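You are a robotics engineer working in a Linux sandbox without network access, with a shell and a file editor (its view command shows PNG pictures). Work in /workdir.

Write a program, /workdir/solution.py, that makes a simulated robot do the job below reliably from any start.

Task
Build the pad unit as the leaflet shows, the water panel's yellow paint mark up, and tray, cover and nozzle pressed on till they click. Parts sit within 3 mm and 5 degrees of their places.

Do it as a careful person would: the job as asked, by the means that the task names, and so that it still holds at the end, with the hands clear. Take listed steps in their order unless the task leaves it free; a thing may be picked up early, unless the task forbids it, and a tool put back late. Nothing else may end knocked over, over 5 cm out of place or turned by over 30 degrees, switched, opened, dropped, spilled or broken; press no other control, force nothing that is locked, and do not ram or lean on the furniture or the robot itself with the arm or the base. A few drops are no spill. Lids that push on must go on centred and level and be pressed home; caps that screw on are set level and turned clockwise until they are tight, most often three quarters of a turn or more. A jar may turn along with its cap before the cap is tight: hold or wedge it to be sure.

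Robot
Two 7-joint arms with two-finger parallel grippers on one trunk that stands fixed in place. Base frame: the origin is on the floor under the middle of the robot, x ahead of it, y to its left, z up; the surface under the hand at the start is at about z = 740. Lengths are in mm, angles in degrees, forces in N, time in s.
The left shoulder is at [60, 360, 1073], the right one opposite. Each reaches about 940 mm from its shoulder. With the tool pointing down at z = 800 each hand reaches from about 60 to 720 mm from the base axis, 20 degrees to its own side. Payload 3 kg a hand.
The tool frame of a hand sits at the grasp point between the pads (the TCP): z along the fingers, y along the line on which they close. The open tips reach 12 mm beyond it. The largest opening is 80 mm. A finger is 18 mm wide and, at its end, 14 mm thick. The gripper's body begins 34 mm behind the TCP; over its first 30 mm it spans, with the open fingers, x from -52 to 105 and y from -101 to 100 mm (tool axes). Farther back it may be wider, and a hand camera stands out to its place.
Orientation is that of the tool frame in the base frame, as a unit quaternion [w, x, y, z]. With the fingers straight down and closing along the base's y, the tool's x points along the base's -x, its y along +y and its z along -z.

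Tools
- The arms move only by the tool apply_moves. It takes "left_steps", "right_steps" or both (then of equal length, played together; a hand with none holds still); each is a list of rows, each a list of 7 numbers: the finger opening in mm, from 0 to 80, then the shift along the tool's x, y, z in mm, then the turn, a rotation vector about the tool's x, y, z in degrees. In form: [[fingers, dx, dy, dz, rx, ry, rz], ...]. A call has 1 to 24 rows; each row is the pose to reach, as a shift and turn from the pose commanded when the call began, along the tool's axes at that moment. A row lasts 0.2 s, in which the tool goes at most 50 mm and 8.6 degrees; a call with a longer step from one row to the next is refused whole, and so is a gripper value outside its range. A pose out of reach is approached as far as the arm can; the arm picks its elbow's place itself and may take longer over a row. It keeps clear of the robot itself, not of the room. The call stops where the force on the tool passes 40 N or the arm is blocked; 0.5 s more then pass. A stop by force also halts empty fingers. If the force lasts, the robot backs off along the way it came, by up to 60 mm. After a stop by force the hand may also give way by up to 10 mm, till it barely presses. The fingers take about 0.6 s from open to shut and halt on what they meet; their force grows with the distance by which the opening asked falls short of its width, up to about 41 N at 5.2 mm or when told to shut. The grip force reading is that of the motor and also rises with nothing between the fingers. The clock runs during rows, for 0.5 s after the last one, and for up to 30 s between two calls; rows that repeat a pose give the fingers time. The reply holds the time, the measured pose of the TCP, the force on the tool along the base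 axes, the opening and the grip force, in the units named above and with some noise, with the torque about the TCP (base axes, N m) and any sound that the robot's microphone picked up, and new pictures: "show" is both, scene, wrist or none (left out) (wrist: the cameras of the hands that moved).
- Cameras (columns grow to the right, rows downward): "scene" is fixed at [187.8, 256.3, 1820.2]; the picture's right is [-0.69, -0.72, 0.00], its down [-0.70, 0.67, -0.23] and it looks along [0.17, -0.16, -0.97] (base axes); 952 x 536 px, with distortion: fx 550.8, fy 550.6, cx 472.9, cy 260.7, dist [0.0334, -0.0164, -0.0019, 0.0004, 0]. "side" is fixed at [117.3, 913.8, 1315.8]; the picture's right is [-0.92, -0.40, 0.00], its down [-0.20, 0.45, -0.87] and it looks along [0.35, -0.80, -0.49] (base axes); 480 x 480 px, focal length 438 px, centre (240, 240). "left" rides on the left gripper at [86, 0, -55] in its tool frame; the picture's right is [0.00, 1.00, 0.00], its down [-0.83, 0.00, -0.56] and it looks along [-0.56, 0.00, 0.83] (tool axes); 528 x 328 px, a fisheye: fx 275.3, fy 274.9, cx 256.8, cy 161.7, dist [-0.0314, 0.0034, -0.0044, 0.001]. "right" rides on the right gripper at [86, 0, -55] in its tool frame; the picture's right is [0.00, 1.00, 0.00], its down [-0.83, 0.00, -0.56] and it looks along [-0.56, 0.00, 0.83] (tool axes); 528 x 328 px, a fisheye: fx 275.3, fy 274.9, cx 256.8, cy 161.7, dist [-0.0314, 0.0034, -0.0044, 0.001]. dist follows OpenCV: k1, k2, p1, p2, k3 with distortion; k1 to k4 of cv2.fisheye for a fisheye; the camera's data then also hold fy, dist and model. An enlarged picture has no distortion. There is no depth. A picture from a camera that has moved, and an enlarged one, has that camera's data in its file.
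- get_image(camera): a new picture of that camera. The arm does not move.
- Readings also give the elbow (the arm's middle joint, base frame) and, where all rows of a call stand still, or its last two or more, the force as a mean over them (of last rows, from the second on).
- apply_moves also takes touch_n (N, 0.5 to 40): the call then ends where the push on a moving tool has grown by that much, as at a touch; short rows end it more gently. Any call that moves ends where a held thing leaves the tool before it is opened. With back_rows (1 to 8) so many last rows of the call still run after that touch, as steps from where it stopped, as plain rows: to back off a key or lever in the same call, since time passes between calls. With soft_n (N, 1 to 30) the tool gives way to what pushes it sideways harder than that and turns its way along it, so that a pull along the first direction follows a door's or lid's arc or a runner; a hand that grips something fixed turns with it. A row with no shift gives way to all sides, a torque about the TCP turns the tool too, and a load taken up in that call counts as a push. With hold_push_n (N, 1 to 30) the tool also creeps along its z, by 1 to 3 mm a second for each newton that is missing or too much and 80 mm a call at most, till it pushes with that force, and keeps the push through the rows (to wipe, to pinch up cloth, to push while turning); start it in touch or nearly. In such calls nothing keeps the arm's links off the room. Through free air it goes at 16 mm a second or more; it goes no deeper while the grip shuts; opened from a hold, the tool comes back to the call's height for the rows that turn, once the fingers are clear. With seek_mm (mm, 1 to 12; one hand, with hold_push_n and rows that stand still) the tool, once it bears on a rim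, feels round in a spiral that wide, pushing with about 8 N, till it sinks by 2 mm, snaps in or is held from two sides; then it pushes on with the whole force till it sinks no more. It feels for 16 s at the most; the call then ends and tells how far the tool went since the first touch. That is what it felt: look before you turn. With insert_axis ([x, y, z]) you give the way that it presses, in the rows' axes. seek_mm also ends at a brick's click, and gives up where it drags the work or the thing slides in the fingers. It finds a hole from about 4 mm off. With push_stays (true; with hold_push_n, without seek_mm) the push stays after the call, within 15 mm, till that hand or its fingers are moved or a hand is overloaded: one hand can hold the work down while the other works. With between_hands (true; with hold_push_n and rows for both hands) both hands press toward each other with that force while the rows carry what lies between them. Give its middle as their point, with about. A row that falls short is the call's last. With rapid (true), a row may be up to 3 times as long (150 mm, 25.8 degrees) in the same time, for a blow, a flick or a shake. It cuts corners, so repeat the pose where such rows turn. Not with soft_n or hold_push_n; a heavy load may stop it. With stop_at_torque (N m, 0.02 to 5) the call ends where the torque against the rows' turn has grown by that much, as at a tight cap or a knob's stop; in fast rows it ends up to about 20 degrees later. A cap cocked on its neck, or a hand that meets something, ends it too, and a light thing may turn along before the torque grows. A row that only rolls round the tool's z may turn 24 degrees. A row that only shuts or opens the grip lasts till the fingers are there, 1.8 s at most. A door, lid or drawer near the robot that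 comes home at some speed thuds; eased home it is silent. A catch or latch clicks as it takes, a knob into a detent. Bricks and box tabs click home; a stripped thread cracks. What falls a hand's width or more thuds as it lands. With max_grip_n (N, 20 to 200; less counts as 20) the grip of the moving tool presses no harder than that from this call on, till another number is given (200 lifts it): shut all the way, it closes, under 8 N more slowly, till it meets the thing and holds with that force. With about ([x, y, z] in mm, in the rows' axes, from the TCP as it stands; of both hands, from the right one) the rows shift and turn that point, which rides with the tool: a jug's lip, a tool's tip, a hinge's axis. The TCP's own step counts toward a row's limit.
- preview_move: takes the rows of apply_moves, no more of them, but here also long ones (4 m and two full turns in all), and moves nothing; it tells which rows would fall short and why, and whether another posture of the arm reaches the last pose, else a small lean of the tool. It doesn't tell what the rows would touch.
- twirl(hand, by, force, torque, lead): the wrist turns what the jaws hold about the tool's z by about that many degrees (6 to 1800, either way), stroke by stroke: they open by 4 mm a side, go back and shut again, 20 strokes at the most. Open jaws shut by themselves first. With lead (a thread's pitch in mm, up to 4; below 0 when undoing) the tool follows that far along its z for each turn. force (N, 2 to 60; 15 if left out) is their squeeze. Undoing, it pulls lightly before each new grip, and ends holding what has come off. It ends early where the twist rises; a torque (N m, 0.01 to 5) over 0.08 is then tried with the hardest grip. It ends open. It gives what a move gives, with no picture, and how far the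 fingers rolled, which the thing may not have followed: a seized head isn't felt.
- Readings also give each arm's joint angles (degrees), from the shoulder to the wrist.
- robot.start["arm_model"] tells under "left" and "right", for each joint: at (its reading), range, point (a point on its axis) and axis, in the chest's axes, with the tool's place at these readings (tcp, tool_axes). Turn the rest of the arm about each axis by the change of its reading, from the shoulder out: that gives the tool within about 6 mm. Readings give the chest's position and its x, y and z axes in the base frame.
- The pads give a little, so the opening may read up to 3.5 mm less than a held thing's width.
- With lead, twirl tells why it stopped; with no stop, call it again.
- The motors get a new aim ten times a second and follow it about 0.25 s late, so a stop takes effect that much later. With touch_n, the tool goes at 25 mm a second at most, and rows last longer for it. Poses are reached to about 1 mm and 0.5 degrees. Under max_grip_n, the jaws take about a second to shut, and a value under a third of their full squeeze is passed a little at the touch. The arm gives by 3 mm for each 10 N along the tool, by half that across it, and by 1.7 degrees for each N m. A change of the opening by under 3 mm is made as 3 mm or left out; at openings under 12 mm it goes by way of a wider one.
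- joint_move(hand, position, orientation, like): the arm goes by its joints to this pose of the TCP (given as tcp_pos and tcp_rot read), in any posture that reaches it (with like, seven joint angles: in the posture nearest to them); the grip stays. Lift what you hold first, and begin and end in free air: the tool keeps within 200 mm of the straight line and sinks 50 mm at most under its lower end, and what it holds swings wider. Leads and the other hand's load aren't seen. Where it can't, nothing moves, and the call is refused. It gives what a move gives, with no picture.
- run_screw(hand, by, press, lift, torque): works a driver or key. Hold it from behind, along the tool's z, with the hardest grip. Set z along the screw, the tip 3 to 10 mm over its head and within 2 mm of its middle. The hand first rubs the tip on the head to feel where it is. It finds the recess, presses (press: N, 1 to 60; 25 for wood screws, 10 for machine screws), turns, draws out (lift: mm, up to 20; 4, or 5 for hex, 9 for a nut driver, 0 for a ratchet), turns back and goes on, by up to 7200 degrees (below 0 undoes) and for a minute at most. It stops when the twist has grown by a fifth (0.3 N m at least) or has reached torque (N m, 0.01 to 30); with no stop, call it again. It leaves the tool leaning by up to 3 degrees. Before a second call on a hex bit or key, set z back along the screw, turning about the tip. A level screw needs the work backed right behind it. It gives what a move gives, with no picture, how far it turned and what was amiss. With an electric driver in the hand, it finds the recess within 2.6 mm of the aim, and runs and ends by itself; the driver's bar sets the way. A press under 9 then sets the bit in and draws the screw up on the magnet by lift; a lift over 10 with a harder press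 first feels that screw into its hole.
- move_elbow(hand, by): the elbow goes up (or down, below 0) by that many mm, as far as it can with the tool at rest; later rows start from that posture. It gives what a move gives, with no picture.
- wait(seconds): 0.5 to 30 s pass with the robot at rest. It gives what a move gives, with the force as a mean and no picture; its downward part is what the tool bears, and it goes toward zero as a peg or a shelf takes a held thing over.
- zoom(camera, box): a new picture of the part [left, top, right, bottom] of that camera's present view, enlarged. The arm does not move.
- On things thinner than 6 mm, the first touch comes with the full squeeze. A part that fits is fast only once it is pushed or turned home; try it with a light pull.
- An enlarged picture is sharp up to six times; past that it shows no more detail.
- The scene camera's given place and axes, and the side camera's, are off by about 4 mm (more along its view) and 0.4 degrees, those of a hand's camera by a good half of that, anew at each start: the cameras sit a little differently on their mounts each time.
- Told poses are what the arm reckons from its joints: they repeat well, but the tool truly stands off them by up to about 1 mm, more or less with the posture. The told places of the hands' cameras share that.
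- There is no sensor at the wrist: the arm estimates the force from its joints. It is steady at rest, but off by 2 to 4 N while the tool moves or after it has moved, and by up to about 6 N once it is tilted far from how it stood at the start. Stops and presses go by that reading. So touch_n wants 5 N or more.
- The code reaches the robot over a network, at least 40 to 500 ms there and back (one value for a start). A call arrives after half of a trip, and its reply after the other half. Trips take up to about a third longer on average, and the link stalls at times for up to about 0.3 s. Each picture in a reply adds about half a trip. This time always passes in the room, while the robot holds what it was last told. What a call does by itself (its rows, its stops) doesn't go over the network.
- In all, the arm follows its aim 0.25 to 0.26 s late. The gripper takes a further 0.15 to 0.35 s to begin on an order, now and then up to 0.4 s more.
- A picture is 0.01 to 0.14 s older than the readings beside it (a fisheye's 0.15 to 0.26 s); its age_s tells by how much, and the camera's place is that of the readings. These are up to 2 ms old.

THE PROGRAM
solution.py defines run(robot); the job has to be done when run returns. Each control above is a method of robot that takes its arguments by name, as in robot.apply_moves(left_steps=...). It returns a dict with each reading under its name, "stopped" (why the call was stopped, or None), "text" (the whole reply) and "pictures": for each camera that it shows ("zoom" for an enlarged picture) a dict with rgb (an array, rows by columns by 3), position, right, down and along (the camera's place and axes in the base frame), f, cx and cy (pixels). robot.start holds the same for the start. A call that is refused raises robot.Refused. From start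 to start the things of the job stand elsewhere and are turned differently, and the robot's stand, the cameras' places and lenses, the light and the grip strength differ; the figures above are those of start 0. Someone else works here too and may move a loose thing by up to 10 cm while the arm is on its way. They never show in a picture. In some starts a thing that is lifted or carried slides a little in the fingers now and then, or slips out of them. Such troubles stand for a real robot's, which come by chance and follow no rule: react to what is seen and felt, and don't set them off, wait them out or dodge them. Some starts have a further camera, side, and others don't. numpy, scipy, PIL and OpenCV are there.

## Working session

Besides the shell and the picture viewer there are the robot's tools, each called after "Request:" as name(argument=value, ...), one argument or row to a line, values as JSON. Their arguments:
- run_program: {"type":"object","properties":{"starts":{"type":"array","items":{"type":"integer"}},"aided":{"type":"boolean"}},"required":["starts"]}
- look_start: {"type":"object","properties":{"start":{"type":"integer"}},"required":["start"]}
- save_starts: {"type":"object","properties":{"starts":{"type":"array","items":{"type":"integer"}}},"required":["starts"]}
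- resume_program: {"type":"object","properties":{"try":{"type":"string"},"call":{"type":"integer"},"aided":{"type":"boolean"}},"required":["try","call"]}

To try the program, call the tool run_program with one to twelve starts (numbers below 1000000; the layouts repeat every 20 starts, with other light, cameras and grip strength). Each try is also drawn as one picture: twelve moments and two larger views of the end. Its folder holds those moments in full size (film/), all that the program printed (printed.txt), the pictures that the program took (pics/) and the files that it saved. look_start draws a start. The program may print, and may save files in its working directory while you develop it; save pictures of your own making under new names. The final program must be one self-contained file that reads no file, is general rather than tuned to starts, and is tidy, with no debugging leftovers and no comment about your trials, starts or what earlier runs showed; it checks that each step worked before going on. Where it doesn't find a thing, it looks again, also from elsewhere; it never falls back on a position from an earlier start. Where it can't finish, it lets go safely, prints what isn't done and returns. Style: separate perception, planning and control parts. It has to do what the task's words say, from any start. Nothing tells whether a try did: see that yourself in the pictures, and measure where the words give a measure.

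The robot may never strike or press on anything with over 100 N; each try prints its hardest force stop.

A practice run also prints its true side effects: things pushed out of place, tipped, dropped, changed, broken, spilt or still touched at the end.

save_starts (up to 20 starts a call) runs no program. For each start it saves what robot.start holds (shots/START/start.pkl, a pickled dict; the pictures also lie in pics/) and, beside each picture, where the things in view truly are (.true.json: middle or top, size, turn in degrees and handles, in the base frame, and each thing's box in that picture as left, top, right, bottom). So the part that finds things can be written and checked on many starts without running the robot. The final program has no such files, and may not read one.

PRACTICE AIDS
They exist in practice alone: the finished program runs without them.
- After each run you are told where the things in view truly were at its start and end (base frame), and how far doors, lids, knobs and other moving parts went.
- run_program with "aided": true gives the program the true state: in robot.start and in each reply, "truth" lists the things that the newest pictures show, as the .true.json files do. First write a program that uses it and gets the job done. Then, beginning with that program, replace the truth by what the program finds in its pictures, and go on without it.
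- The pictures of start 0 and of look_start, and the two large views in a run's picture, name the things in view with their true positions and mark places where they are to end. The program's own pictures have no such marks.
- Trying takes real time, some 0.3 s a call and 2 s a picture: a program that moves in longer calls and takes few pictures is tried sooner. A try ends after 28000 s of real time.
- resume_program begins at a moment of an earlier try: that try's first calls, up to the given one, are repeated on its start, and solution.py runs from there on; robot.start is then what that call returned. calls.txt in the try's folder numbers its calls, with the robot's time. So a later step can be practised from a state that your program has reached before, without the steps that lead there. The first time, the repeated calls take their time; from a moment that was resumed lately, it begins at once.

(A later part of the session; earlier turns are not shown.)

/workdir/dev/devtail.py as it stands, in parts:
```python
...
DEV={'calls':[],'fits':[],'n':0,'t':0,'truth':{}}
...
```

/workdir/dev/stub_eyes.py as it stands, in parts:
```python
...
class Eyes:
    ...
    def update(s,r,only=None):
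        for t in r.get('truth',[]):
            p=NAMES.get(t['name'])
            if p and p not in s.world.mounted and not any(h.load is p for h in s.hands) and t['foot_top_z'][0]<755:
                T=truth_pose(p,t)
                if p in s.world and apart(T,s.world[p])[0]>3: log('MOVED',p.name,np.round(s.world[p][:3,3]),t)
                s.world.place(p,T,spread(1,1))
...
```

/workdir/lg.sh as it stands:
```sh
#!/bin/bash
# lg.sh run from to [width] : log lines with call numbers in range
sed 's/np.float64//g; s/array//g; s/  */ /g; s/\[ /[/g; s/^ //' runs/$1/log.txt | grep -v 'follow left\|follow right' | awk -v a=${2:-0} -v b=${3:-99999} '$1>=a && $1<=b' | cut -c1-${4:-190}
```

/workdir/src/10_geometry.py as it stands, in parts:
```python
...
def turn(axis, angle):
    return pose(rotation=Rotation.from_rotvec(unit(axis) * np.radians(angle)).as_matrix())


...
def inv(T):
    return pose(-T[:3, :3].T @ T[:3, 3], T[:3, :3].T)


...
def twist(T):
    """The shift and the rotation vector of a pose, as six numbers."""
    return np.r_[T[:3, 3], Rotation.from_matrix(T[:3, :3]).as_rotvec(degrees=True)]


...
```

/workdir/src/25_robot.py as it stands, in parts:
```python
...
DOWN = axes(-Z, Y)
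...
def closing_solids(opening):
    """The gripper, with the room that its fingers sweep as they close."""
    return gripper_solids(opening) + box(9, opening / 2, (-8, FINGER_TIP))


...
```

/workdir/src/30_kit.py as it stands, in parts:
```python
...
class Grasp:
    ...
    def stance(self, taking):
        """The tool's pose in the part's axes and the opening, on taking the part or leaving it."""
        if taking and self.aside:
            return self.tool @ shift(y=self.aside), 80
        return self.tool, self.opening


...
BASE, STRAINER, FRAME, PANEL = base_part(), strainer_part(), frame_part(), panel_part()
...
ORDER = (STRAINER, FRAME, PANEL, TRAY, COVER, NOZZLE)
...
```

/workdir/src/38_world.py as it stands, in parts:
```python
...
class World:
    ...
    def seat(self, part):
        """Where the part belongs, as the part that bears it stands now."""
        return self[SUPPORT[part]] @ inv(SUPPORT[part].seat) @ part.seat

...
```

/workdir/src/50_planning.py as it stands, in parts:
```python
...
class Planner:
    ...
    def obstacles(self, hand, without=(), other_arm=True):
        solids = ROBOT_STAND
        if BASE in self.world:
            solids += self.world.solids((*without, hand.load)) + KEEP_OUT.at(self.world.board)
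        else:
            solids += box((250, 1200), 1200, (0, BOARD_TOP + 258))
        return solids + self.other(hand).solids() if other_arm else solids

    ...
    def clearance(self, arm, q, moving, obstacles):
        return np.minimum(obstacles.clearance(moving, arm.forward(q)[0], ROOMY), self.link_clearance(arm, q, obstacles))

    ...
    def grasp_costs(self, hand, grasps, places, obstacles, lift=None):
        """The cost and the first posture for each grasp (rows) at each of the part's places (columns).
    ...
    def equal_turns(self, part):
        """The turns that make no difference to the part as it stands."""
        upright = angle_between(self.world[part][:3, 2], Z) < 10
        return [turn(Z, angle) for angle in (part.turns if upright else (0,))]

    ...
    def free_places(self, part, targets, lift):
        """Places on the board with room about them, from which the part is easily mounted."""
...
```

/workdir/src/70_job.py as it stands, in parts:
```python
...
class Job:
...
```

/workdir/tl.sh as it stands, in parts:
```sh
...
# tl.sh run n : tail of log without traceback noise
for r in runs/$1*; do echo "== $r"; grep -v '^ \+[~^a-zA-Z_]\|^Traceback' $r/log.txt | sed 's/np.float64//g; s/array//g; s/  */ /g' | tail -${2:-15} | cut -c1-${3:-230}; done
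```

```bash
cd /workdir; for s in 30 31 32 33 35 36 37 38 39; do echo == $s; grep -E "FINAL|TROUBLE|cpu|Traceback" runs/024_start$s/log.txt | sed 's/  */ /g; s/\[ /[/g' | cut -c1-130 | awk '!/no longer/ || c++<1'; done
```

```text
== 30
 59 62 > FINAL False strainer off [-0.2 0.5 0. -0.2 -0. -0.2] doubt [0.24 0.23 0.24]
143 151 > FINAL False frame off [0. 0. -0. -0.1 -0.1 0.1] doubt [0.1 0.1 0.23]
265 291 > FINAL False panel off [0.8 0.5 -1.7 0. -0. -0. ] doubt [0.91 0.89 0.73]
323 364 > FINAL True tray off [-0.8 1.3 1.8 0.1 0.5 -0. ] doubt [0.21 0.17 0.37]
375 428 > FINAL True cover off [0.1 0.4 0.1 -0. -0.4 -0. ] doubt [0.14 0.11 0.17]
426 515 TROUBLE the nozzle slipped out of the fingers
472 578 > FINAL True nozzle off [-0.7 -0. -1.5 -0.5 1.3 -0.3] doubt [0.31 0.29 0.25]
478 590 cpu 73.44183533100001
== 31
 60 75 TROUBLE the fingers met something on the way to a part
112 132 > FINAL False strainer off [0.6 0.5 0.1 0.3 -0.2 0.1] doubt [0.2 0.25 0.25]
192 221 > FINAL False frame off [0.8 0.5 0.3 0.1 -0.2 0.2] doubt [0.13 0.11 0.23]
194 227 TROUBLE the right arm did not get where it was sent
312 374 > FINAL False panel off [1.1 0.3 -3.2 0. -0.3 0.1] doubt [0.69 0.85 0.87]
378 452 > FINAL True tray off [-0. -0.4 -0.1 0.1 0.5 0.1] doubt [0.17 0.1 0.23]
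424 510 TROUBLE the cover has not gone down to its seat
457 548 > FINAL True cover off [0. 0.1 0.2 -0. -0.2 0.2] doubt [0.15 0.12 0.18]
530 662 > FINAL True nozzle off [-0.3 -0.3 -1.5 0.5 0.8 0.2] doubt [0.27 0.25 0.22]
536 674 cpu 78.36052536
== 32
 61 68 > FINAL False strainer off [-0.4 0. 0.1 -0.1 0.2 0. ] doubt [0.23 0.25 0.26]
148 157 > FINAL False frame off [-0.1 -0.5 0.3 -0.1 0. -0. ] doubt [0.1 0.08 0.21]
260 293 > FINAL False panel off [-1.8 0. -1.9 0.3 0.4 0. ] doubt [2.67 2.36 2.43]
320 362 > FINAL True tray off [-1.1 -1.3 2.2 -0.1 0.3 0. ] doubt [0.19 0.12 0.29]
371 426 > FINAL True cover off [0.4 0.3 0.1 -0. 0.3 0. ] doubt [0.17 0.12 0.32]
417 491 > FINAL True nozzle off [-0.4 -0.1 -1.5 -0.4 1.1 -0.2] doubt [0.27 0.26 0.23]
423 502 cpu 60.182550198
== 33
 64 76 > FINAL False strainer off [-0.3 0. -0.2 0.2 0.2 -0.1] doubt [0.21 0.25 0.21]
147 181 > FINAL False frame off [0.4 0.4 0.2 0. 0.1 0.1] doubt [0.11 0.08 0.2 ]
262 350 > FINAL False panel off [1.7 -0.8 -1.2 -0.1 -0.9 0. ] doubt [2.72 1.73 1.72]
323 438 > FINAL True tray off [-0.9 -1.2 2.1 -0. 0.4 -0. ] doubt [0.18 0.13 0.35]
371 508 > FINAL True cover off [-0.1 0.6 0.1 -0.1 -0.2 0.1] doubt [0.15 0.12 0.22]
445 638 > FINAL True nozzle off [-0.4 -0.2 -1.5 -0.2 0.7 -0.1] doubt [0.31 0.26 0.2 ]
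451 652 cpu 68.318290817
== 35
 59 68 > FINAL False strainer off [-0.1 0.6 0.1 0. 0.2 -0.2] doubt [0.23 0.23 0.25]
145 161 > FINAL False frame off [-0.7 -0.3 -0. -0. 0.1 -0.1] doubt [0.12 0.08 0.22]
253 294 > FINAL False panel off [-0.8 -1.6 -1.1 -0.3 0.2 -0. ] doubt [0.84 1.18 0.93]
310 363 > FINAL True tray off [-0.3 -0.4 0.6 0.1 0.1 0.3] doubt [0.18 0.1 0.23]
373 439 > FINAL True cover off [0.1 0.3 0.1 -0. -0.3 0.2] doubt [0.18 0.13 0.18]
418 508 > FINAL True nozzle off [-0. 0.1 -1.4 -0.4 0.5 -0.2] doubt [0.28 0.26 0.23]
424 520 cpu 56.007165086
== 36
 59 90 > FINAL False strainer off [-0.2 -0. -0.2 -0.1 0.2 0.1] doubt [0.24 0.28 0.27]
140 213 > FINAL False frame off [0.2 0.1 0.1 0.1 0. 0.2] doubt [0.1 0.08 0.19]
254 404 > FINAL False panel off [-1.8 0.4 -2.1 -0.4 0.1 0.1] doubt [1.01 1.05 0.82]
318 502 > FINAL True tray off [-0.1 0.6 0.7 -0.2 0.6 0.2] doubt [0.17 0.08 0.23]
372 593 > FINAL True cover off [0. 0.2 0. -0. -0.3 -0.2] doubt [0.22 0.14 0.17]
405 665 TROUBLE the nozzle is no longer where it was
555 948 cpu 118.539782511
== 37
 63 95 > FINAL False strainer off [0.2 0.5 -0.1 -0. 0. -0.2] doubt [0.2 0.24 0.21]
152 221 > FINAL False frame off [0.3 -0.1 -0.4 -0.1 0.1 -0.1] doubt [0.1 0.09 0.23]
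268 407 > FINAL False panel off [0.5 -0.1 -2.2 0.3 0. 0.1] doubt [0.71 1.06 0.98]
326 497 > FINAL True tray off [-0.1 -1.3 0.2 0.3 0.3 -0.4] doubt [0.16 0.11 0.22]
379 585 > FINAL True cover off [0.1 -0.4 0.1 0.1 -0.2 0.1] doubt [0.2 0.13 0.18]
450 721 > FINAL True nozzle off [-0.3 -0.4 -1.2 0.4 0.4 0.1] doubt [0.25 0.3 0.25]
456 737 cpu 67.50249820500001
== 38
 63 66 > FINAL False strainer off [0.1 0.6 -0. -0.1 0.1 0. ] doubt [0.23 0.25 0.24]
144 153 > FINAL False frame off [0.1 0.6 -0.3 0.1 0.1 0.2] doubt [0.11 0.09 0.24]
261 300 > FINAL False panel off [-0.1 -0.5 -1.7 -0.2 -0.1 0.1] doubt [0.73 0.86 0.7 ]
320 372 > FINAL True tray off [-0.9 -1.1 2.2 -0. 0.3 -0. ] doubt [0.2 0.15 0.39]
372 434 > FINAL True cover off [0.2 0.4 0.2 0. -0.1 0.2] doubt [0.22 0.13 0.19]
418 502 > FINAL True nozzle off [-0.2 0.2 -1.7 -0.1 0.5 -0.1] doubt [0.27 0.29 0.23]
423 512 cpu 57.425091455
== 39
 32 39 TROUBLE the fingers met something on the way to a part
 84 102 > FINAL False strainer off [-0. -0.2 0.2 0.3 -0.1 -0.1] doubt [0.2 0.24 0.24]
166 195 > FINAL False frame off [0.6 0.3 -0.3 0. 0.2 0.2] doubt [0.11 0.08 0.21]
168 203 TROUBLE the right arm did not get where it was sent
286 356 > FINAL False panel off [2.7 1.8 -0.2 0.7 -1.1 0.4] doubt [1.18 1.52 1.52]
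301 384 TROUBLE the panel did not sit well
336 414 > FINAL False panel off [-0.8 -0.6 -2.6 -0.2 0.8 0.1] doubt [0.95 2.07 1.9 ]
400 492 > FINAL True tray off [-0.7 -0.9 0.1 0.1 0.1 0.4] doubt [0.15 0.09 0.15]
421 529 TROUBLE the cover slipped out of the fingers
471 591 > FINAL True cover off [-0.1 0.4 0.1 -0.1 -0.1 0.2] doubt [0.14 0.11 0.21]
518 665 > FINAL True nozzle off [-0.2 0.1 -0.9 -1.2 0.6 -1.7] doubt [0.38 0.26 0.2 ]
524 678 cpu 76.18287634699999
```

```bash
cd /workdir; ./lg.sh 024_start34 0 36 200; echo; grep -n "plan nozzle\|aside nozzle" runs/024_start36/log.txt | head -3 | cut -c1-200
```

```text
6 9 #0 track l pads 0.74 d0.0/0.0
7 9 #1 track r pads 0.74 d0.0/0.0
9 9 #2 identify s base 0.80 d2.5/0.5
11 9 #3 identify s frame 0.79 d13.0/1.2 T-B[-2.8 4.6 -0.3] y-90.0 t90
12 9 #4 identify s panel 0.83 d19.3/2.5 T-B[-9.1 2.5 -0.5] y-33.0 t90
12 9 distinction 0.024
12 9 #5 identify s panel 0.83 d19.3/2.5 T-B[-9.1 2.5 -0.5] y-33.0 t90
12 9 distinction 0.215
12 9 ends panel 0.190 0.190
13 9 #6 identify s cover 0.89 d2.9/0.5 T-B[-3.3 4.9 0.4] y0.0 t0
14 9 #7 identify s tray 0.70 d11.0/1.0 T-B[-7.6 4.1 0.1] y-85.0 t0
14 9 distinction 0.028
14 9 #8 identify s tray 0.75 d11.0/1.0 T-B[-7.6 4.1 0.1] y-85.0 t0
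14 9 distinction 0.350
14 9 ends tray 0.321 0.321
15 9 #9 identify s strainer 0.32 d1.5/6.8 T-B[-2.6 8.5 -0. ] y177.0 t0
16 9 #10 identify s strainer 0.84 d5.8/1.6 T-B[-7.6 3.4 0. ] y177.0 t0
17 9 #11 identify s nozzle 0.83 d4.9/1.4 T-B[-8.2 2.3 0. ] y-98.0 t90
17 9 distinction 0.409
17 9 #12 identify s nozzle 0.31 d11.2/0.6 T-B[-16.5 0.2 0. ] y-98.0 t90
17 9 distinction 0.234
19 9 #13 track lr base 0.62 d9.1/0.6; strainer 0.74 d10.8/0.9 T-B[2. -1.8 0.1] y177.0 t0; frame 0.77 d8.0/0.6 T-B[1.1 -1.1 -1.3] y-90.0 t90; panel 0.44 d11.7/0.7 T-B[0.6 -3.4 0.1] y-33.0 t90; tray 0.6
20 9 #14 follow 0.79:28*,0.79:19,0.79:13 s frame 0.79 d0.1/0.1 T-B[1.1 -1.1 -1.2] y-90.0 t90
21 9 #15 follow 0.79:1*,0.82:-4,0.82:-10 s panel 0.79 d0.4/0.1 T-B[0.4 -3.4 0.1] y-33.0 t90
21 9 ends panel 0.230 0.421
22 9 #16 follow 0.90:28*,0.90:19,0.90:13 s cover 0.90 d0.1/0.1 T-B[1.4 -1.2 -1.2] y0.0 t0
23 9 #17 follow 0.76:11*,0.77:5,0.76:-4 s tray 0.76 d0.1/0.1 T-B[1.1 -1.8 -0.1] y-85.0 t0
23 9 ends tray 0.337 0.658
24 9 #18 follow 0.83:2*,0.83:-5,0.83:-10 s strainer 0.83 d0.1/0.7 T-B[2.2 -1.9 0.1] y177.0 t0
25 9 #19 follow 0.84:5*,0.84:-3,0.86:-7 s nozzle 0.84 d0.1/0.0 T-B[1.8 -2.3 0.4] y-98.0 t90
25 9 plan strainer None
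25 9 aside strainer None
25 9 TROUBLE there is no room to grasp the strainer
26 9 #20 follow 0.80:29*,0.80:20,0.80:14 s frame 0.80 d0.1/0.0 T-B[1.2 -1. -1.2] y-90.0 t90
27 9 #21 follow 0.80:1*,0.81:-4,0.81:-10 s panel 0.80 d0.1/0.1 T-B[0.6 -3.7 0.2] y-33.0 t90
27 9 ends panel 0.220 0.640
28 9 #22 follow 0.90:28*,0.90:20,0.90:14 s cover 0.90 d0.0/0.0 T-B[1.5 -1.1 -1.2] y0.0 t0
29 9 #23 follow 0.75:11*,0.75:3,0.76:-3 s tray 0.75 d0.2/0.1 T-B[1.1 -1.9 -0.2] y-85.0 t0
29 9 ends tray 0.344 1.002
30 9 #24 follow 0.83:2*,0.84:-5,0.84:-9 s strainer 0.83 d0.0/0.2 T-B[2.3 -1.9 0.1] y177.0 t0
31 9 #25 follow 0.84:6*,0.82:-4,0.84:-7 s nozzle 0.84 d0.0/0.0 T-B[1.9 -2.3 0.4] y-98.0 t90
31 9 plan strainer None
31 9 aside strainer None
31 9 TROUBLE there is no room to grasp the strainer
32 9 #26 follow 0.80:30*,0.80:21,0.80:16 s frame 0.80 d0.1/0.0 T-B[1.3 -1. -1.2] y-90.0 t90
33 9 #27 follow 0.76:0*,0.78:-5,0.78:-11 s panel 0.76 d0.1/0.1 T-B[0.7 -3.8 0.2] y-33.0 t90
33 9 ends panel 0.223 0.863
34 9 #28 follow 0.91:29*,0.91:20,0.91:14 s cover 0.91 d0.0/0.0 T-B[1.7 -1.1 -1.3] y0.0 t0
35 9 #29 follow 0.78:15*,0.78:8,0.77:1 s tray 0.78 d0.1/0.1 T-B[1.2 -1.8 -0.2] y-85.0 t0
35 9 ends tray 0.344 1.346
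36 9 #30 follow 0.83:2*,0.84:-4,0.84:-9 s strainer 0.83 d0.0/0.2 T-B[2.4 -1.9 0.1] y177.0 t0

188:380   612 plan nozzle None
189:380   612 aside nozzle ('right', '8.7', array([  3.,  -4.,   6., -58., -76.,  58.]), 56, array([ 25.,   8.,   0., 149.,  -0.,  23., -59.]), array([304., 208., 763.]))
195:391   637 plan nozzle None
```

```bash
cd /workdir; ./lg.sh 024_start36 378 430 200; ls runs/024_start36/pics | sed -n 1,3p; ls runs/024_start34/pics | head -20; ls dev
```

```text
380 612 #78 follow 0.83:2*,0.83:-5,0.85:-9 s nozzle 0.83 d0.3/0.1 T-B[0.4 -0.6 -1.1] y69.0 t90
380 612 plan nozzle None
380 612 aside nozzle ('right', '8.7', ([3., -4., 6., -58., -76., 58.]), 56, ([25., 8., 0., 149., -0., 23., -59.]), ([304., 208., 763.]))
385 624 #79 follow 0.64:-7*,0.64:-12,0.65:-16 r nozzle 0.64 d0.3/0.2 T-B[0.2 -0.4 -1.1] y69.0 t90
385 624 moved by 0.4
390 634 #80 follow 0.00:0,0.00:-3,0.46:-25* r nozzle 0.46 d17.5/6.5 T-B[-16.5 -7.4 -1.1] y69.0 t90
390 634 moved by 20.5
391 637 plan nozzle None
391 637 aside nozzle ('right', '6.1', ([3., 0., 7., -69., -69., 69.]), 54, ([24., 10., 0., 146., -0., 24., -51.]), ([304., 207., 763.]))
395 648 #81 follow 0.00:0,0.00:-3,0.65:-19* r nozzle 0.65 d17.7/6.5 T-B[0.1 0. -1.2] y69.0 t90
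395 648 moved by 20.6
395 648 plan nozzle None
395 648 aside nozzle ('right', '8.5', ([3., -4., 6., -58., -76., 58.]), 56, ([25., 8., 0., 150., -0., 23., -59.]), ([304., 207., 763.]))
398 656 #82 follow 0.61:-6*,0.62:-14,0.65:-17 r nozzle 0.61 d0.0/0.1 T-B[0.2 -0. -1.1] y69.0 t90
398 656 moved by 0.1
403 665 #83 follow 0.00:0,0.00:-3,0.00:-6 NONE r nozzle 0.34 d16.3/7.9 T-B[-15.2 -3.6 -1.2] y69.0 t90
405 665 #84 identify r nozzle 0.36 d8.8/3.7 T-B[27.1 -9.6 0. ] y69.0 t90
405 665 distinction 0.000
405 665 #85 identify r nozzle 0.15 d21.0/5.0 T-B[16.2 -7.2 0.1] y69.0 t90
405 665 distinction 0.057
405 665 TROUBLE the nozzle is no longer where it was
413 679 #86 identify s nozzle 0.84 d2.2/2.2 T-B[-0.1 -0.3 -0. ] y69.0 t90
413 679 distinction 0.577
413 679 #87 identify s nozzle 0.32 d6.0/1.3 T-B[1.5 6.3 -0. ] y69.0 t90
413 679 distinction 0.155
413 679 plan nozzle None
413 679 aside nozzle ('right', '8.5', ([3., -4., 6., -58., -76., 58.]), 56, ([25., 8., 0., 149., -0., 23., -59.]), ([304., 207., 763.]))
418 692 #88 follow 0.64:-7*,0.64:-13,0.62:-18 r nozzle 0.64 d0.1/0.3 T-B[-0. -0.4 -0.1] y69.0 t90
418 692 moved by 0.3
423 702 #89 follow 0.00:0,0.00:-3,0.00:-6 NONE r nozzle 0.20 d13.4/1.5 T-B[-12.4 4.9 -0.2] y69.0 t90
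425 702 #90 identify r nozzle 0.37 d12.6/7.5 T-B[29.1 -15.7 -0. ] y69.0 t90
425 702 distinction 0.000
425 702 #91 identify r nozzle 0.18 d5.4/5.2 T-B[38.6 -1.7 -0. ] y69.0 t90
425 702 distinction 0.011
425 702 TROUBLE the nozzle is no longer where it was
000_left.json
000_left.png
000_right.json
000_left.json
000_left.png
000_right.json
000_right.png
000_scene.json
000_scene.png
000_side.json
000_side.png
007_zoom.json
007_zoom.png
008_zoom.json
008_zoom.png
009_zoom.json
009_zoom.png
010_zoom.json
010_zoom.png
012_zoom.json
012_zoom.png
013_zoom.json
013_zoom.png
chain.py
devtail.py
e1.py
e2.py
e3.py
e4.py
e5.py
e6.py
ed.py
f1.py
fake.py
k1.py
kin.py
m1.py
m2.py
mont.py
p1.py
p2.py
p3.py
p4.py
pl.py
rect.py
rf.py
rp.py
sf.py
sheet.py
stub_eyes.py
t_dbg.py
t_links.py
t_null.py
t_plan.py
t_tight.py
tomo.py
tomo2.py
tour.py
xlib.py
```

View /workdir/runs/024_start34/film.png

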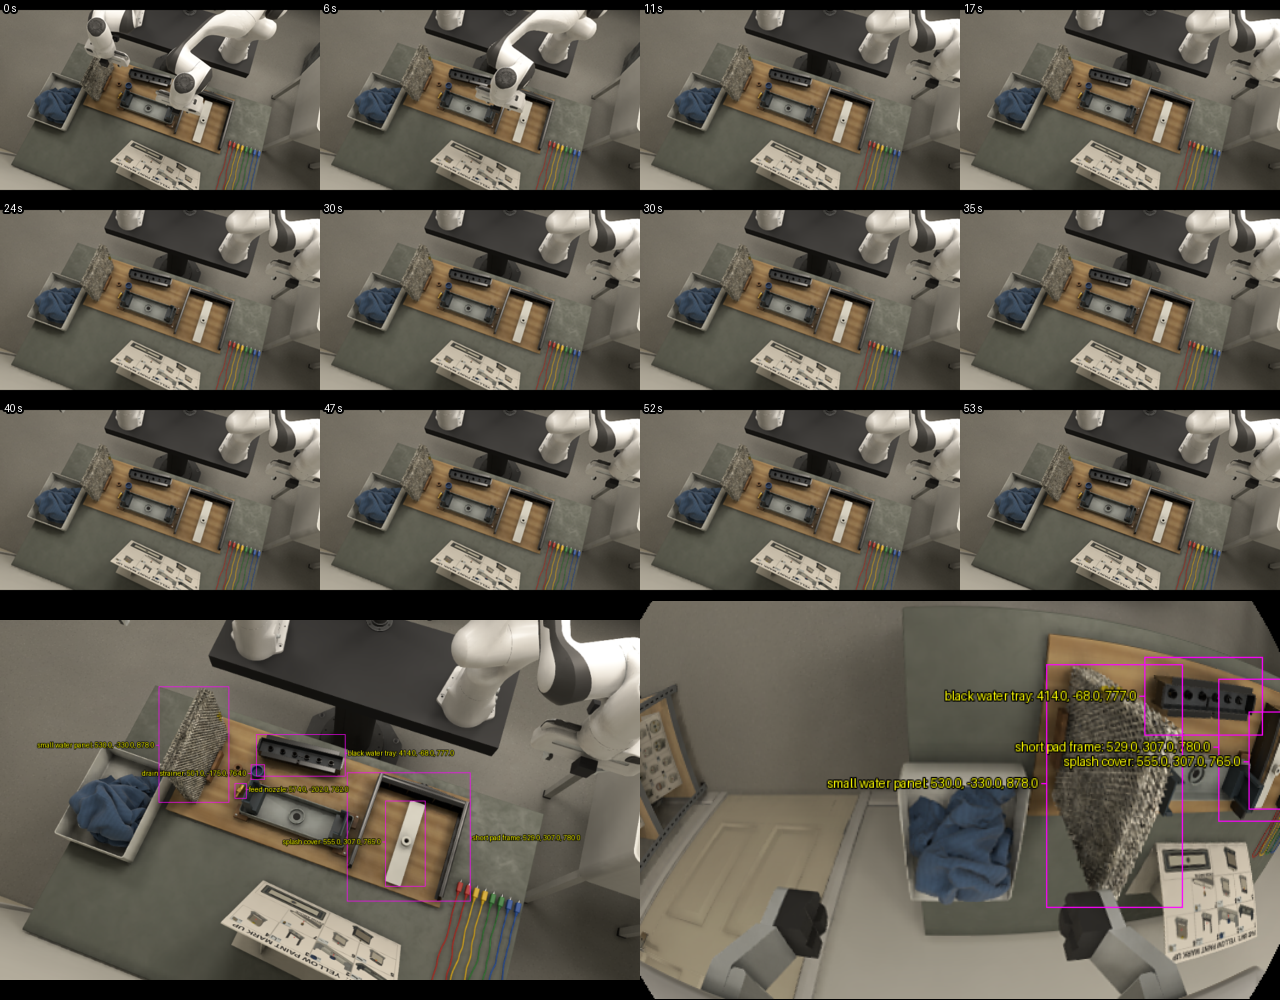

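```bash
cd /workdir; cat dev/pl.py; cat dev/rf.py | head -50; sed -n 1,106p src/25_robot.py
```

```text
# perception lab
import sys,glob,pickle,json,os,time
os.chdir('/workdir')
DEV={}
def log(*a): print(*a)
for f in sorted(glob.glob('src/*.py')):
    if os.path.basename(f)<'45': exec(compile(open(f).read(),f,'exec'))
np.set_printoptions(suppress=True,precision=2,linewidth=200)
PARTS={p.name:p for p in (BASE,*ORDER)}
NAMES={'drain strainer':STRAINER,'short pad frame':FRAME,'small water panel':PANEL,'black water tray':TRAY,'splash cover':COVER,'feed nozzle':NOZZLE,'drain base':BASE}
def truth_pose(part,t):
    x,y,z=t['centre']; R=turn(Z,t['yaw']+90)
    if part is BASE: return shift(x,y,752)@R
    if part is STRAINER: return shift(x,y,752)
    if part is PANEL: return shift(x,y,752)@part.rests[0]
    off=0
    return shift(x,y,752)@R@shift(off)@part.rests[0]
def start_truth(n):
    T={}
    for f in glob.glob(f'/workdir/shots/{n%20}/pics/*.true.json'):
        for t in json.load(open(f))['things']:
            if t['name'] in NAMES: T[NAMES[t['name']]]=truth_pose(NAMES[t['name']],t)
    return T
def cam_pose(c): return pose(c['position'],np.column_stack([c['right'],c['down'],c['along']]))
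def grown(S,by): return Solids(S.poses,S.half+by)
def old_shots():
    "close-ups of start 7 with nothing moved"
    out=[]
    for f in sorted(glob.glob('runs/00[345]_start7/pics/*_zoom.png')):
        c=json.load(open(f[:-4]+'.json')); c['rgb']=cv2.imread(f)[...,::-1].copy(); C=cam_pose(c)
        scr=grown(gripper_solids(80),2).at(C@inv(CAMERA_MOUNT)) if C[2,3]<1300 else box(1,1,1)
        out.append(dict(name=f[5:8]+'/'+os.path.basename(f)[:3],pic=c,screens=scr,poses=start_truth(7),held=None,tag='',cam='hand' if C[2,3]<1300 else 'scene'))
    return out
def run_shots(run):
    D=pickle.load(open(f'runs/{run}/dev.pkl','rb')); arms={h:Arm(D['start'],h) for h in('left','right')}; out=[]
    for i,s in enumerate(D['shots']):
        scr=box(1,1,1); held=None
        for h,(T,q,w,load) in s['hands'].items():
            scr=scr+grown(gripper_solids(w),2).at(T)
            if h!=s['cam']: scr=scr+Solids([pose(m) for m in arms[h].balls(q[None])[0]],np.outer(Arm.RADII,[.9]*3))
            if load: held=PARTS[load]
        out.append(dict(s,name=f'{run}/{i}',screens=scr,poses={PARTS[k]:T for k,T in s['poses'].items()},held=held))
    return out
def overlay(pic,trial,parts,k=1.,gamma=.7,marks=True):
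    im=(255*(pic.rgb[...,::-1]/255.)**gamma).astype(np.uint8); im=cv2.resize(im,None,fx=k,fy=k,interpolation=cv2.INTER_CUBIC)
    for part in parts:
        r=read_edges(trial,pic,part,trial.covariance*0)
        if r is None: continue
        o=r.odds(np.zeros(len(r.width)),r.width).sum(1); view=trial[pic.camera]
        pcs=visible_pieces(trial,part,view[:3,3],pic.screens)[0]; px=pic.project(view,pcs)
        for d,oo in zip(r.debug,o):
            j=np.argmin(np.linalg.norm(px[:,0]-d[2:4],axis=1)+np.linalg.norm(px[:,-1]-d[4:6],axis=1))
            col=((0,255,0) if d[1] else (255,255,0)) if oo>1 else (0,0,255)
            for p in px[j][1::3] if not marks else px[j][[2,5,6,9]]: cv2.circle(im,tuple(np.round(((p+.5)*k-.5)*16).astype(int).tolist()),10,col,-1,cv2.LINE_AA,4)
    return im
def sheet(ims,cols,out='v/m.png'):
    h=max(i.shape[0] for i in ims); w=max(i.shape[1] for i in ims); ims=[cv2.copyMakeBorder(i,0,h-i.shape[0],0,w-i.shape[1],0) for i in ims]
    while len(ims)%cols: ims.append(np.zeros_like(ims[0]))
    cv2.imwrite(out,np.vstack([np.hstack(ims[i:i+cols]) for i in range(0,len(ims),cols)]))
def label(im,t): cv2.putText(im,t,(3,14),0,.45,(0,255,255),1); return im
def single(s,parts,cam=(1.5,.25),part_sd=(.4,.3)):
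    W=World()
    for p,T in s['poses'].items(): W.place(p,T,spread(*part_sd) if p is not s['held'] else spread(1.5,1))
    W.place('cam',cam_pose(s['pic']),spread(*cam) if s['cam']!='scene' else spread(4,.4)); pic=Picture(s['pic'],'cam',s['screens'])
    trial,sup=fit(W,[pic],[p for p in parts if p in W])
    return W,pic,trial,sup
# rf.py part run... : refit logged fits with the present model, compare with truth
exec(open('/workdir/dev/rp.py').read())
import re
OLD={BASE:52,STRAINER:12,FRAME:135.5,PANEL:0,TRAY:-25.5,COVER:-14.5,NOZZLE:7}
NEW={**OLD,FRAME:134.8}
def logged(run):
    out={}
    for l in open(f'runs/{run}/log.txt'):
        m=re.match(r' *\d+ +\d+ #(\d+) ',l)
        if not m: continue
        d=out[int(m[1])]={}
        for seg in l.split(';'):
            mm=re.search(r'(\w+) \d\.\d\d\S*(?: \S+ \S+\))? d\S+ T-B\[([^\]]*)\]',seg)
            if mm and mm[1] in PARTS: d[PARTS[mm[1]]]=np.array(mm[2].split(),float)
    return out
def truth_centres(run,i,T):
    old=OLD if int(run[:3])<24 else NEW
    return {p:apply(T[p],[0,0,old[p]])+v for p,v in logged(run).get(i,{}).items()}
def tb(T,tr,p): return np.round(tr[p]-apply(T[p],[0,0,NEW[p]]),1) if p in tr else None
if __name__=='__main__':
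    part=PARTS[sys.argv[1]]; OUT={}
    for run in sys.argv[2:]:
        for i,F in enumerate(run_data(run)['fits']):
            if F['parts'][0]!=part.name or F['tag']=='tour': continue
            W,T,pics,parts=load_fit(run,i); tr=truth_centres(run,i,T)
            if part not in tr: continue
            W.loosen([part],spread(2,.5) if W.carrier[part] is not BASE else flat(3,.5),part.solids.at(W[part]).middle)
            T2,sup=fit(W,pics,parts); OUT[run,i]=(T2.local,T2.carrier)
            print(run,i,'held' if W.carrier[part] is not BASE else '    ',''.join(p.camera[0] for p in pics).ljust(9),'%.2f->%.2f'%(F['support'][part.name],sup[part]),tb(T,tr,part),'->',tb(T2,tr,part),tb(T2,tr,BASE),'tilt %.1f'%angle_between(T2[part][:3,2],Z))
            OUT[run,i]=(float(sup[part]),[inv(T2[part])@T2[p.camera] for p in pics],T2[part])
    pickle.dump(OUT,open('/tmp/rf_%s_%s.pkl'%(part.name,sys.argv[2]),'wb'))
# ==================================================================================================
# The model of the robot
# ==================================================================================================

DOWN = axes(-Z, Y)
CAMERA_MOUNT = shift(86, 0, -55) @ axes((-0.5628, 0, 0.8266), np.array([-0.8266, 0, -0.5628]))
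FINGER_TIP = 12.0
GRIPPER_BODY = (box(22, 102, (-150, -34)) + box(33, 40, (-108, -70)) + cylinder(46, (-150, -108))
                + box((-53, -30), 17, (-80, -43))
                + box((75, 110), 13, (-81, -46)) + box((30, 80), 6, (-112, -66)))
ROBOT_STAND = (box((-250, 200), 520, (0, 745)) + box((-250, -80), 80, (0, 2000))
               + box((-90, 150), (260, 460), (740, 1130)).mirrored(Y))


def gripper_solids(opening):
    finger = box(9, (0, 14), (-8, FINGER_TIP)) + box(10, (3, 20), (-21, -8)) + box(11, (6, 26), (-34, -21))
    return GRIPPER_BODY + finger.at(shift(y=opening / 2)).mirrored(Y)


def closing_solids(opening):
    """The gripper, with the room that its fingers sweep as they close."""
    return gripper_solids(opening) + box(9, opening / 2, (-8, FINGER_TIP))


class Arm:
    """The kinematics of one arm. Each method works on many postures at once."""

    EASY = np.array([0, 0, 0, 115, 0, 70, 0.0])
    RADII = np.array([70, 70, 70, 85, 60, 60, 50, 40, 42, 54, 54, 50, 48, 48, 48.0])

    def __init__(self, start, name):
        model = start["arm_model"][name]
        chest = pose(start["chest position"], np.array(start["chest axes"]).T)
        self.at = np.array(model["at"])
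        self.low, self.high = np.array(model["range"]).T
        self.points = apply(chest, model["point"])
        self.axes = unit(model["axis"]) @ chest[:3, :3].T
        self.tool = chest @ pose(model["tcp"]) @ axes(model["tool_axes"][2], np.array(model["tool_axes"][1]))
        self.cross = np.cross(np.eye(3)[None], self.axes[:, None])
        self.middle = np.r_[self.EASY[:6], (self.low[6] + self.high[6]) / 2]

    def forward(self, q):
        """The tool's pose, and a point on each joint's axis with that axis."""
        angle = np.radians(q - self.at)[..., None, None]
        turns = np.eye(3) + np.sin(angle) * self.cross + (1 - np.cos(angle)) * (self.cross @ self.cross)
        links = np.tile(np.eye(4), (len(q), 7, 1, 1))
        links[..., :3, :3] = turns
        links[..., :3, 3] = self.points - (turns @ self.points[..., None])[..., 0]
        for joint in range(1, 7):
            links[:, joint] = links[:, joint - 1] @ links[:, joint]
        points = (links[..., :3, :3] @ self.points[..., None])[..., 0] + links[..., :3, 3]
        return links[:, 6] @ self.tool, points, (links[..., :3, :3] @ self.axes[..., None])[..., 0]

    def margin(self, q):
        """How far the joints are from their limits; a stretched elbow counts as one."""
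        return np.minimum(np.minimum(q - self.low, self.high - q).min(1), q[:, 3] - 35)

    def strain(self, q):
        """How contorted the postures are."""
        return (((q - self.middle) / [150, 90, 70, 120, 110, 70, 170]) ** 2).sum(1)

    def solve(self, targets, seeds, rounds=12, easy=False):
        """Postures that reach the targets, and their margins (-90 where there is none).

        They are the nearest to the seeds, as the robot finds them on a straight move, or, if
        `easy`, those with the elbow on top."""
        q = np.array(np.broadcast_to(seeds, (len(targets), 7)), float)
        for left in range(rounds, -1, -1):
            tool, points, ways = self.forward(q)
            turns = targets[:, :3, :3] @ tool[:, :3, :3].swapaxes(1, 2)
            error = np.c_[(targets - tool)[:, :3, 3] / 300, Rotation.from_matrix(turns).as_rotvec()]
            if not left:
                break
            J = np.concatenate([np.cross(ways, tool[:, None, :3, 3] - points) / 300, ways], 2).swapaxes(1, 2)
            inverse = np.linalg.solve(J @ J.swapaxes(1, 2) + 5e-4 * np.eye(6), J).swapaxes(1, 2)
            pull = np.zeros_like(q)
            if easy and left > 6:
                pull[:, 2] = -0.7 * np.radians(q[:, 2])
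            step = np.degrees(pull + (inverse @ (error[..., None] - J @ pull[..., None]))[..., 0])
            q += step * np.minimum(1, 20 / np.abs(step).max(1, keepdims=True).clip(1e-9))
            if easy:
                q[:, 6] = (q[:, 6] - self.middle[6] + 180) % 360 - 180 + self.middle[6]
            q[:, :6] = q[:, :6].clip(self.low[:6], self.high[:6])
        return q, np.where(np.linalg.norm(error, axis=1) < 0.003, self.margin(q), -90.0)

    def swivelled(self, q, angle):
        """The postures with the elbow swung round the line from the shoulder to the wrist."""
        points, sense = self.forward(q)[1], np.sign(self.axes[0, 2])
        swing = Rotation.from_rotvec(unit(points[:, 4] - points[:, 1]) * angle, degrees=True)
        shoulder = Rotation.from_euler("ZYZ", q[:, :3] * [sense, 1, sense], degrees=True)
        one = (swing * shoulder).as_euler("ZYZ", degrees=True) * [sense, 1, sense]
        other = (one * [1, -1, 1] + [360, 180, 360]) % 360 - 180
        return np.c_[np.where(np.abs(one[:, 2:]) < 90, one, other), q[:, 3:]]

    def balls(self, q):
        """The middles of the balls, of sizes RADII, that cover the arm's links."""
        tool, points, ways = self.forward(q)
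        shoulder, elbow, wrist = points[:, 1], points[:, 3], points[:, 4]
        along = ways[:, 4] * np.sign((ways[:, 4] * (wrist - elbow)).sum(1, keepdims=True))
        upper = [shoulder + (points[:, 2] - shoulder) * share for share in (0, 0.35, 0.7)]
        lower = [wrist - along * back - ways[:, 5] * aside
                 for back, aside in ((330, 0), (260, 0), (200, 40), (140, 70), (70, 80), (0, 70), (0, 15), (0, -15))]
        head = [tool[:, :3, 3] - tool[:, :3, 2] * back for back in (155, 200, 245)]
        return np.stack(upper + [elbow] + lower + head, 1)
```

```bash
cd /workdir; cat dev/t_tight.py; cat dev/fake.py | head -60; sed -n 1,45p src/29_shapes.py
```

```text
import sys; sys.path.insert(0,'/workdir/dev')
from fake import *
for n in map(int,sys.argv[1:]):
    job=Job(Fake(n)); W=job.world; P=job.planner; part=STRAINER
    floor=box(400,600,(-50,-3)).at(W.board)
    for name,offs,op in (('plain',(0,),46),('off',(-17,17),80),('pinch',(-17.5,17.5),11),('hook',(-47,47),80),('hook2',(-30,30),46)):
        par=list(itertools.product(range(0,360,5),range(-35,61,5),offs,(-3,0,3),(24,29)))
        T=np.array([W.poses[part]@shift(z=h)@turn(Z,a)@DOWN@shift(x,y)@turn(Y,t) for a,t,y,x,h in par])
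        hand=job.hands[1]; O=P.obstacles(hand,[part],False)+floor
        g=O.clearance(gripper_solids(op),T,30); best=np.argsort(-g)[:300]
        o=f'{n} {name} hand-only {g[best[0]]:.1f} {par[best[0]]}'
        for hand in job.hands:
            c,q=P.strokes(hand.arm,[t@shift(z=-80) for t in T[best]],T[best],np.full(300,op),O); i=c.argmin()
            o+=f' | {hand.name} {c[i]:.1f} g{g[best[i]]:.1f} {par[best[i]]} {np.round(q[i])}' if np.isfinite(c[i]) else ' | -'
        print(o)
# kinematic stand-in for the robot: checks the planner offline
import sys,pickle,json,glob,os
os.chdir('/workdir'); G={'__name__':'sol'}; exec(compile(open('solution.py').read(),'solution.py','exec'),G); globals().update({k:v for k,v in G.items() if k!='__name__'})
class Fake:
    class Refused(Exception): pass
    def __init__(s,n):
        s.start=pickle.load(open(f'/workdir/shots/{n}/start.pkl','rb')); T={}
        for f in glob.glob(f'/workdir/shots/{n}/pics/*.true.json'):
            for t in json.load(open(f))['things']: T[t['name']]=t
        if 'drain base' not in T:
            f=T['splash cover']['centre']; T['drain base']=dict(name='drain base',centre=[f[0]+35,f[1]-322,804],yaw=-90,foot_top_z=[752,857])
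        b=T['drain base']['centre']
        T.setdefault('short pad frame',dict(name='short pad frame',centre=[b[0]-61,b[1]+322,780],yaw=-90,foot_top_z=[752,857]))
        T.setdefault('splash cover',dict(name='splash cover',centre=[b[0]-35,b[1]+322,780],yaw=0,foot_top_z=[752,857]))
        T.setdefault('small water panel',dict(name='small water panel',centre=[b[0]-60,b[1]-315,780],yaw=0,foot_top_z=[752,857]))
        s.start['truth']=list(T.values()); s.r={k:v for k,v in s.start.items() if k not in('truth','pictures')}
        s.arm={h:Arm(s.start,h) for h in('left','right')}
    def zoom(s,**k): return dict(pictures={'zoom':None})
    def get_image(s,**k): return {}
    def joint_move(s,hand,position,orientation,like):
        s.r[hand+'_joint angles']=np.array(like); s.r[hand+'_tcp_pos']=position; s.r[hand+'_tcp_rot']=orientation; s.r['text']='time'; s.r['stopped']=None; s.r['time']+=2
        return dict(s.r)
    def apply_moves(s,**k):
        for h in s.arm:
            if h+'_steps' in k:
                q=np.array(s.r[h+'_joint angles'])[None]; T0=s.arm[h].forward(q)[0][0]; prev=np.zeros(6)
                assert len(k[h+'_steps'])<=24
                for row in k[h+'_steps']:
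                    d,a=apart(from_twist(prev),from_twist(np.array(row[1:]))); assert d<=50 and a<=8.6,(d,a); prev=np.array(row[1:])
                    q,m=s.arm[h].solve((T0@from_twist(prev))[None],q,rounds=8); s.r['time']+=.2
                T=s.arm[h].forward(q)[0][0]; s.r[h+'_joint angles']=q[0]; s.r[h+'_tcp_pos']=T[:3,3]; s.r[h+'_tcp_rot']=Rotation.from_matrix(T[:3,:3]).as_quat(scalar_first=True)
                s.r[h+'_width']=row[0] if row[0] else (s.r[h+'_width'] if s.r[h+'_grasp_force'] else s.want); s.r[h+'_grasp_force']=0 if row[0] else 30
        s.r['text']='time'; s.r['stopped']=None; s.r['time']+=.5
        return dict(s.r)
og=Hand.grip
def grip(self,part,width,*a): self.link.robot.want=width; og(self,part,width,*a)
Hand.grip=grip
of=Hand.feel
def feel(self,target,force,step=4.):
    if force>20: return True
    return of(self,target,force,step)
Hand.feel=feel
os.chdir('/tmp'); G['LOG']=sys.stdout
for n in map(int,sys.argv[1:] if __name__=='__main__' else []):
    print('=====',n); DEV['n']=0; G['run'](Fake(n))
LIGHT, WARM = 0, 1
BLACK = colour((-9, -0.25), (-0.85, -0.2))


def board_outline():
    return Outline(box(*BOARD_SIZE, (-1, 0)), [], colour=colour(warm=0.22))


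def pads_outline(opening):
    corners = np.array([(8.4, 0, 8.8), (8.6, 9.8, 8.8), (10.75, 8.8, -6.5), (-6.5, 7.65, -7.9), (-7.9, -0.15, -7)])
    corners[:, 1] += opening / 2
    edges = mirrored([straight(a, b, 5) for a, b in zip(corners, corners[1:])], Y)
    return Outline(box(6, (opening / 2, opening / 2 + 7), (-5, 8)).mirrored(Y), edges)


def base_outline():
    post = (box(36, (110, 145.3), (5, 45)) + box(36, (137, 145.3), (45, 101))
            + box((29.7, 36), (122, 145.3), (45, 101)).mirrored(X)
            + box(36, (142, 145.3), (101, 105)) + box((33.5, 36), (122, 145.3), (101, 105)).mirrored(X))
    pan = box(49, 157, (0, 6)) + box((47.2, 50), 156, (0, 35)).mirrored(X) + box(46, (157.2, 160), (0, 35)).mirrored(Y)
    along = (chain((35.9, 145.4, 35), (35.9, 145.4, 104.6), (35.8, 122, 104.6), (35.8, 122, 45.2), (35.7, 110, 45.2),
                   (35.7, 110, 6))
             + chain((29.7, 137, 45), (29.7, 122, 45), (29.7, 122, 100.5), (29.7, 137, 100.5), (29.7, 137, 45))
             + [straight((x, 0, z), (x, 148, z)) for x, z in ((49.7, 35.1), (47.2, 35), (50, 2.2))])
    across = [straight((-x, y, z), (x, y, z)) for x, y, z in (
        (36, 145.4, 104.7), (29.7, 137.1, 99.8), (29.7, 137.3, 45.3), (36, 110, 45), (36, 110, 6), (38, 159.8, 35))]
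    drain = [circle(23.7, 15), circle(19.7, 13.8), circle(10.8, 6)]
    return Outline(pan + post.mirrored(Y), mirrored(along, X, Y) + mirrored(across, Y) + drain)


def strainer_outline():
    rings = [circle(18.8, 23.4), circle(15.6, 23.8), circle(18.1, 0.4)]
    return Outline(cylinder(18.6, (0, 24)), rings, [barrel(18.6, 2, 22.5, 19.1)], colour(warm=(-9, -0.83)))


def frame_outline():
    web = box((0, 26.4), 1.1, (-1, 289.3)).at(shift(y=135.1) @ turn(Z, -12.4))
    leg = web + box((26, 28.5), (122, 134.3), (-1, 285.5)) + box((24.3, 26), (122, 124), (0, 230))
    trough = box((23.5, 25.8), 122, (-1, 22)) + box((25.8, 28.4), 122, (1, 13))
    ribs = box(23.5, (38.4, 41.2), (0, 16.7)) + box(23.5, (93.3, 96), (0, 16.7))
    floor = box(24, 129, (-1, 1)) + box(19, 70, (-3.5, 0)) + box(19, 35, (-6, 0)) + cylinder(7.7, (-19.7, 0))
    body = leg.mirrored(X, Y) + trough.mirrored(X) + ribs.mirrored(Y) + floor
    flange = np.array([(24.3, 122, 0), (26, 122, 0), (27.4, 122.2, 0), (28.3, 123.5, 0), (28.6, 127, 0), (28.5, 131, 0),
                       (28.1, 133, 0), (26.7, 134.5, 0), (26, 134.4, 0)])
    bars = [bar(flange, 230 * Z), bar(flange[1:] + 240 * Z, 45.5 * Z),
```

```bash
cd /workdir; cat dev/rp.py; cat > dev/lab.py <<'EOF'
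# lab: a Job in the state of a logged fit, for trying the planner offline
import sys,glob,pickle,os,time
os.chdir('/workdir'); DEV={'t':0}
def log(*a): pass
def dev_call(*a): pass
for f in sorted(glob.glob('src/*.py')): exec(compile(open(f).read(),f,'exec'))
np.set_printoptions(suppress=True,precision=1,linewidth=200)
PARTS={p.name:p for p in (BASE,*ORDER)}
class Stub:
    class Refused(Exception): pass
def job_at(run,i,which='post'):
    D=pickle.load(open(f'runs/{run}/dev.pkl','rb')); F=D['fits'][i]; n=max(p[0] for p in F['pics'])
    r=Stub(); r.start=dict(D['start'],pictures=pickle.load(open('shots/0/start.pkl','rb'))['pictures'])
    job=Job(r); W=job.world; d=F[which]; K=lambda k:PARTS.get(k,k)
    for c in D['calls']:
        if c[0]<=n: job.link.readings.update(c[3])
    W.local={K(k):v for k,v in d['local'].items()}; W.carrier={K(k):K(v) for k,v in d['carrier'].items()}; W.slot={K(k):v for k,v in d['slot'].items()}
    W.covariance=d['covariance'].astype(float); W.mounted=[K(k) for k in d['mounted']]
    for h in job.hands:
        h.command=h.told
        for p in ORDER:
            if W.carrier.get(p)==h.tool: h.load=p
    job.D=D
    return job
def show(plan): return plan and (plan.hand.name,'%.1f'%plan.cost,np.round(twist(plan.grasp.tool)),plan.grasp.opening,plan.grasp.aside,np.round(plan.pick),None if plan.target is None else np.round(plan.target[:3,3]))
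EOF
cat > /tmp/t.py <<'EOF'
exec(open('/workdir/dev/lab.py').read())
job=job_at('024_start34',19); W=job.world; P=job.planner; part=STRAINER
for p in W.parts: print(p.name,np.round(twist(W[p]),1))
seats=[W.seat(part)@turn(Z,a) for a in part.turns]
places=P.free_places(part,seats,44); print(len(places))
for name,G in (('grasps',part.grasps),('spare',part.spare_grasps)):
  for hand in job.hands:
    O=P.obstacles(hand,[part],False)
    T=np.array([W[part]@s@g.stance(True)[0] for g in G for s in P.equal_turns(part)]); op=np.repeat([g.stance(True)[1] for g in G],36)
    gap=np.zeros(len(T))
    for o in np.unique(op): gap[op==o]=O.clearance(closing_solids(o),T[op==o],30)
    c,q=P.grasp_costs(hand,G,[W[part]@s for s in P.equal_turns(part)],O)
    b=np.argsort(-gap)[:5]
    print(name,hand.name,'finite',np.isfinite(c).sum(),c.min(),[(round(gap[i],1),np.round(twist(inv(DOWN)@T[i])[3:]),op[i],c.ravel()[i]) for i in b])
EOF
OMP_NUM_THREADS=1 python /tmp/t.py
```

```text
# replay tools
exec(open('/workdir/dev/pl.py').read())
def key(k): return PARTS.get(k,k)
def load_world(d):
    W=World(); W.local={key(k):v for k,v in d['local'].items() if k!='pads'}; W.carrier={key(k):key(v) for k,v in d['carrier'].items()}; W.slot={key(k):v for k,v in d['slot'].items()}
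    W.covariance=d['covariance'].astype(float); W.mounted=[PARTS[p] for p in d['mounted']]; return W
_D={}
def run_data(run):
    if run not in _D: _D[run]=pickle.load(open(f'runs/{run}/dev.pkl','rb'))
    return _D[run]
_P={}
def _pics(run):
    if run not in _P:
        calls=[int(l.split()[0]) for l in open(f'runs/{run}/calls.txt') if l.split()[-1]=='zoom']
        files=sorted(glob.glob(f'runs/{run}/pics/*_zoom.png'),key=lambda f:int(os.path.basename(f).split('_')[0]))
        if len(calls)!=len(files): print('calls',len(calls),'files',len(files))
        _P[run]={n:f[:-4] for n,f in zip(calls,files)}
    return _P[run]
def load_pic(run,n,cam,poses,half):
    f=_pics(run)[n]; c=json.load(open(f+'.json')); c['rgb']=cv2.imread(f+'.png')[...,::-1].copy()
    p=Picture(c,cam,Solids(poses.astype(float),half)); p.n=n; p.told=cam_pose(c); return p
def load_fit(run,i):
    F=run_data(run)['fits'][i]
    return load_world(F['prior']),load_world(F['post']),[load_pic(run,*p) for p in F['pics']],[PARTS[p] for p in F['parts']]
base [587.7 -13.8 752.2   0.1   0.2  -0.1]
strainer [ 498.8 -173.2  775.9   -4.6 -179.8   -0.3]
frame [393.1 308.1 782.2   0.2  90.4   0.1]
panel [ 529.5 -326.4  877.8  -68.8  -69.8   69.7]
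tray [412.8 -66.2 802.6  -0.   -0.2   5.4]
cover [553.6 308.1 780.7   0.4   0.1  89.9]
nozzle [ 579.2 -200.7  761.6   -6.5  -89.7   -6.8]
11Traceback (most recent call last):
  File "/tmp/t.py", line 11, in <module>
    for o in np.unique(op): gap[op==o]=O.clearance(closing_solids(o),T[op==o],30)
                                                                     ~^^^^^^^
IndexError: boolean index did not match indexed array along axis 0; size of axis is 28 but size of corresponding boolean axis is 1008
```

```bash
cd /workdir; export OMP_NUM_THREADS=1; cat dev/sf.py; python dev/sf.py 024_start34 9 10 -c 2 -k 1
```

```text
# sf.py run fit[:pic,pic] ... [-c cols] [-k scale] [-r refit] [-g gamma]
exec(open('/workdir/dev/rp.py').read())
import argparse; A=argparse.ArgumentParser(); A.add_argument('run'); A.add_argument('fits',nargs='+'); A.add_argument('-c',type=int,default=2); A.add_argument('-k',type=float,default=1.); A.add_argument('-r',action='store_true'); A.add_argument('-p',action='store_true'); A.add_argument('-n',action='store_true'); A.add_argument('-g',type=float,default=.7); a=A.parse_args()
ims=[]
for spec in a.fits:
    i,_,sel=spec.partition(':'); W,T,pics,parts=load_fit(a.run,int(i))
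    if a.r:
        R=fit(W,pics,parts) if run_data(a.run)['fits'][int(i)].get('motion') is None else follow(W,pics,parts[0],parts[1:],*(run_data(a.run)['fits'][int(i)][k] for k in('motion','frame'))); T,sup=R.world,R.support; print(i,{p.name:(round(float(v),2),twist(inv(W[p])@T[p])) for p,v in sup.items()})
    for j,p in enumerate(pics):
        if not sel or str(j) in sel.split(','):
            im=overlay(p,W if a.p else T,[] if a.n else parts,a.k*528/max(p.size)*(1.4 if p.camera=='scene' else 1),a.g); ims.append(label(im,f'#{i}:{j} {p.camera} n{p.n} f{p.f:.0f}'))
sheet(ims,a.c)
```

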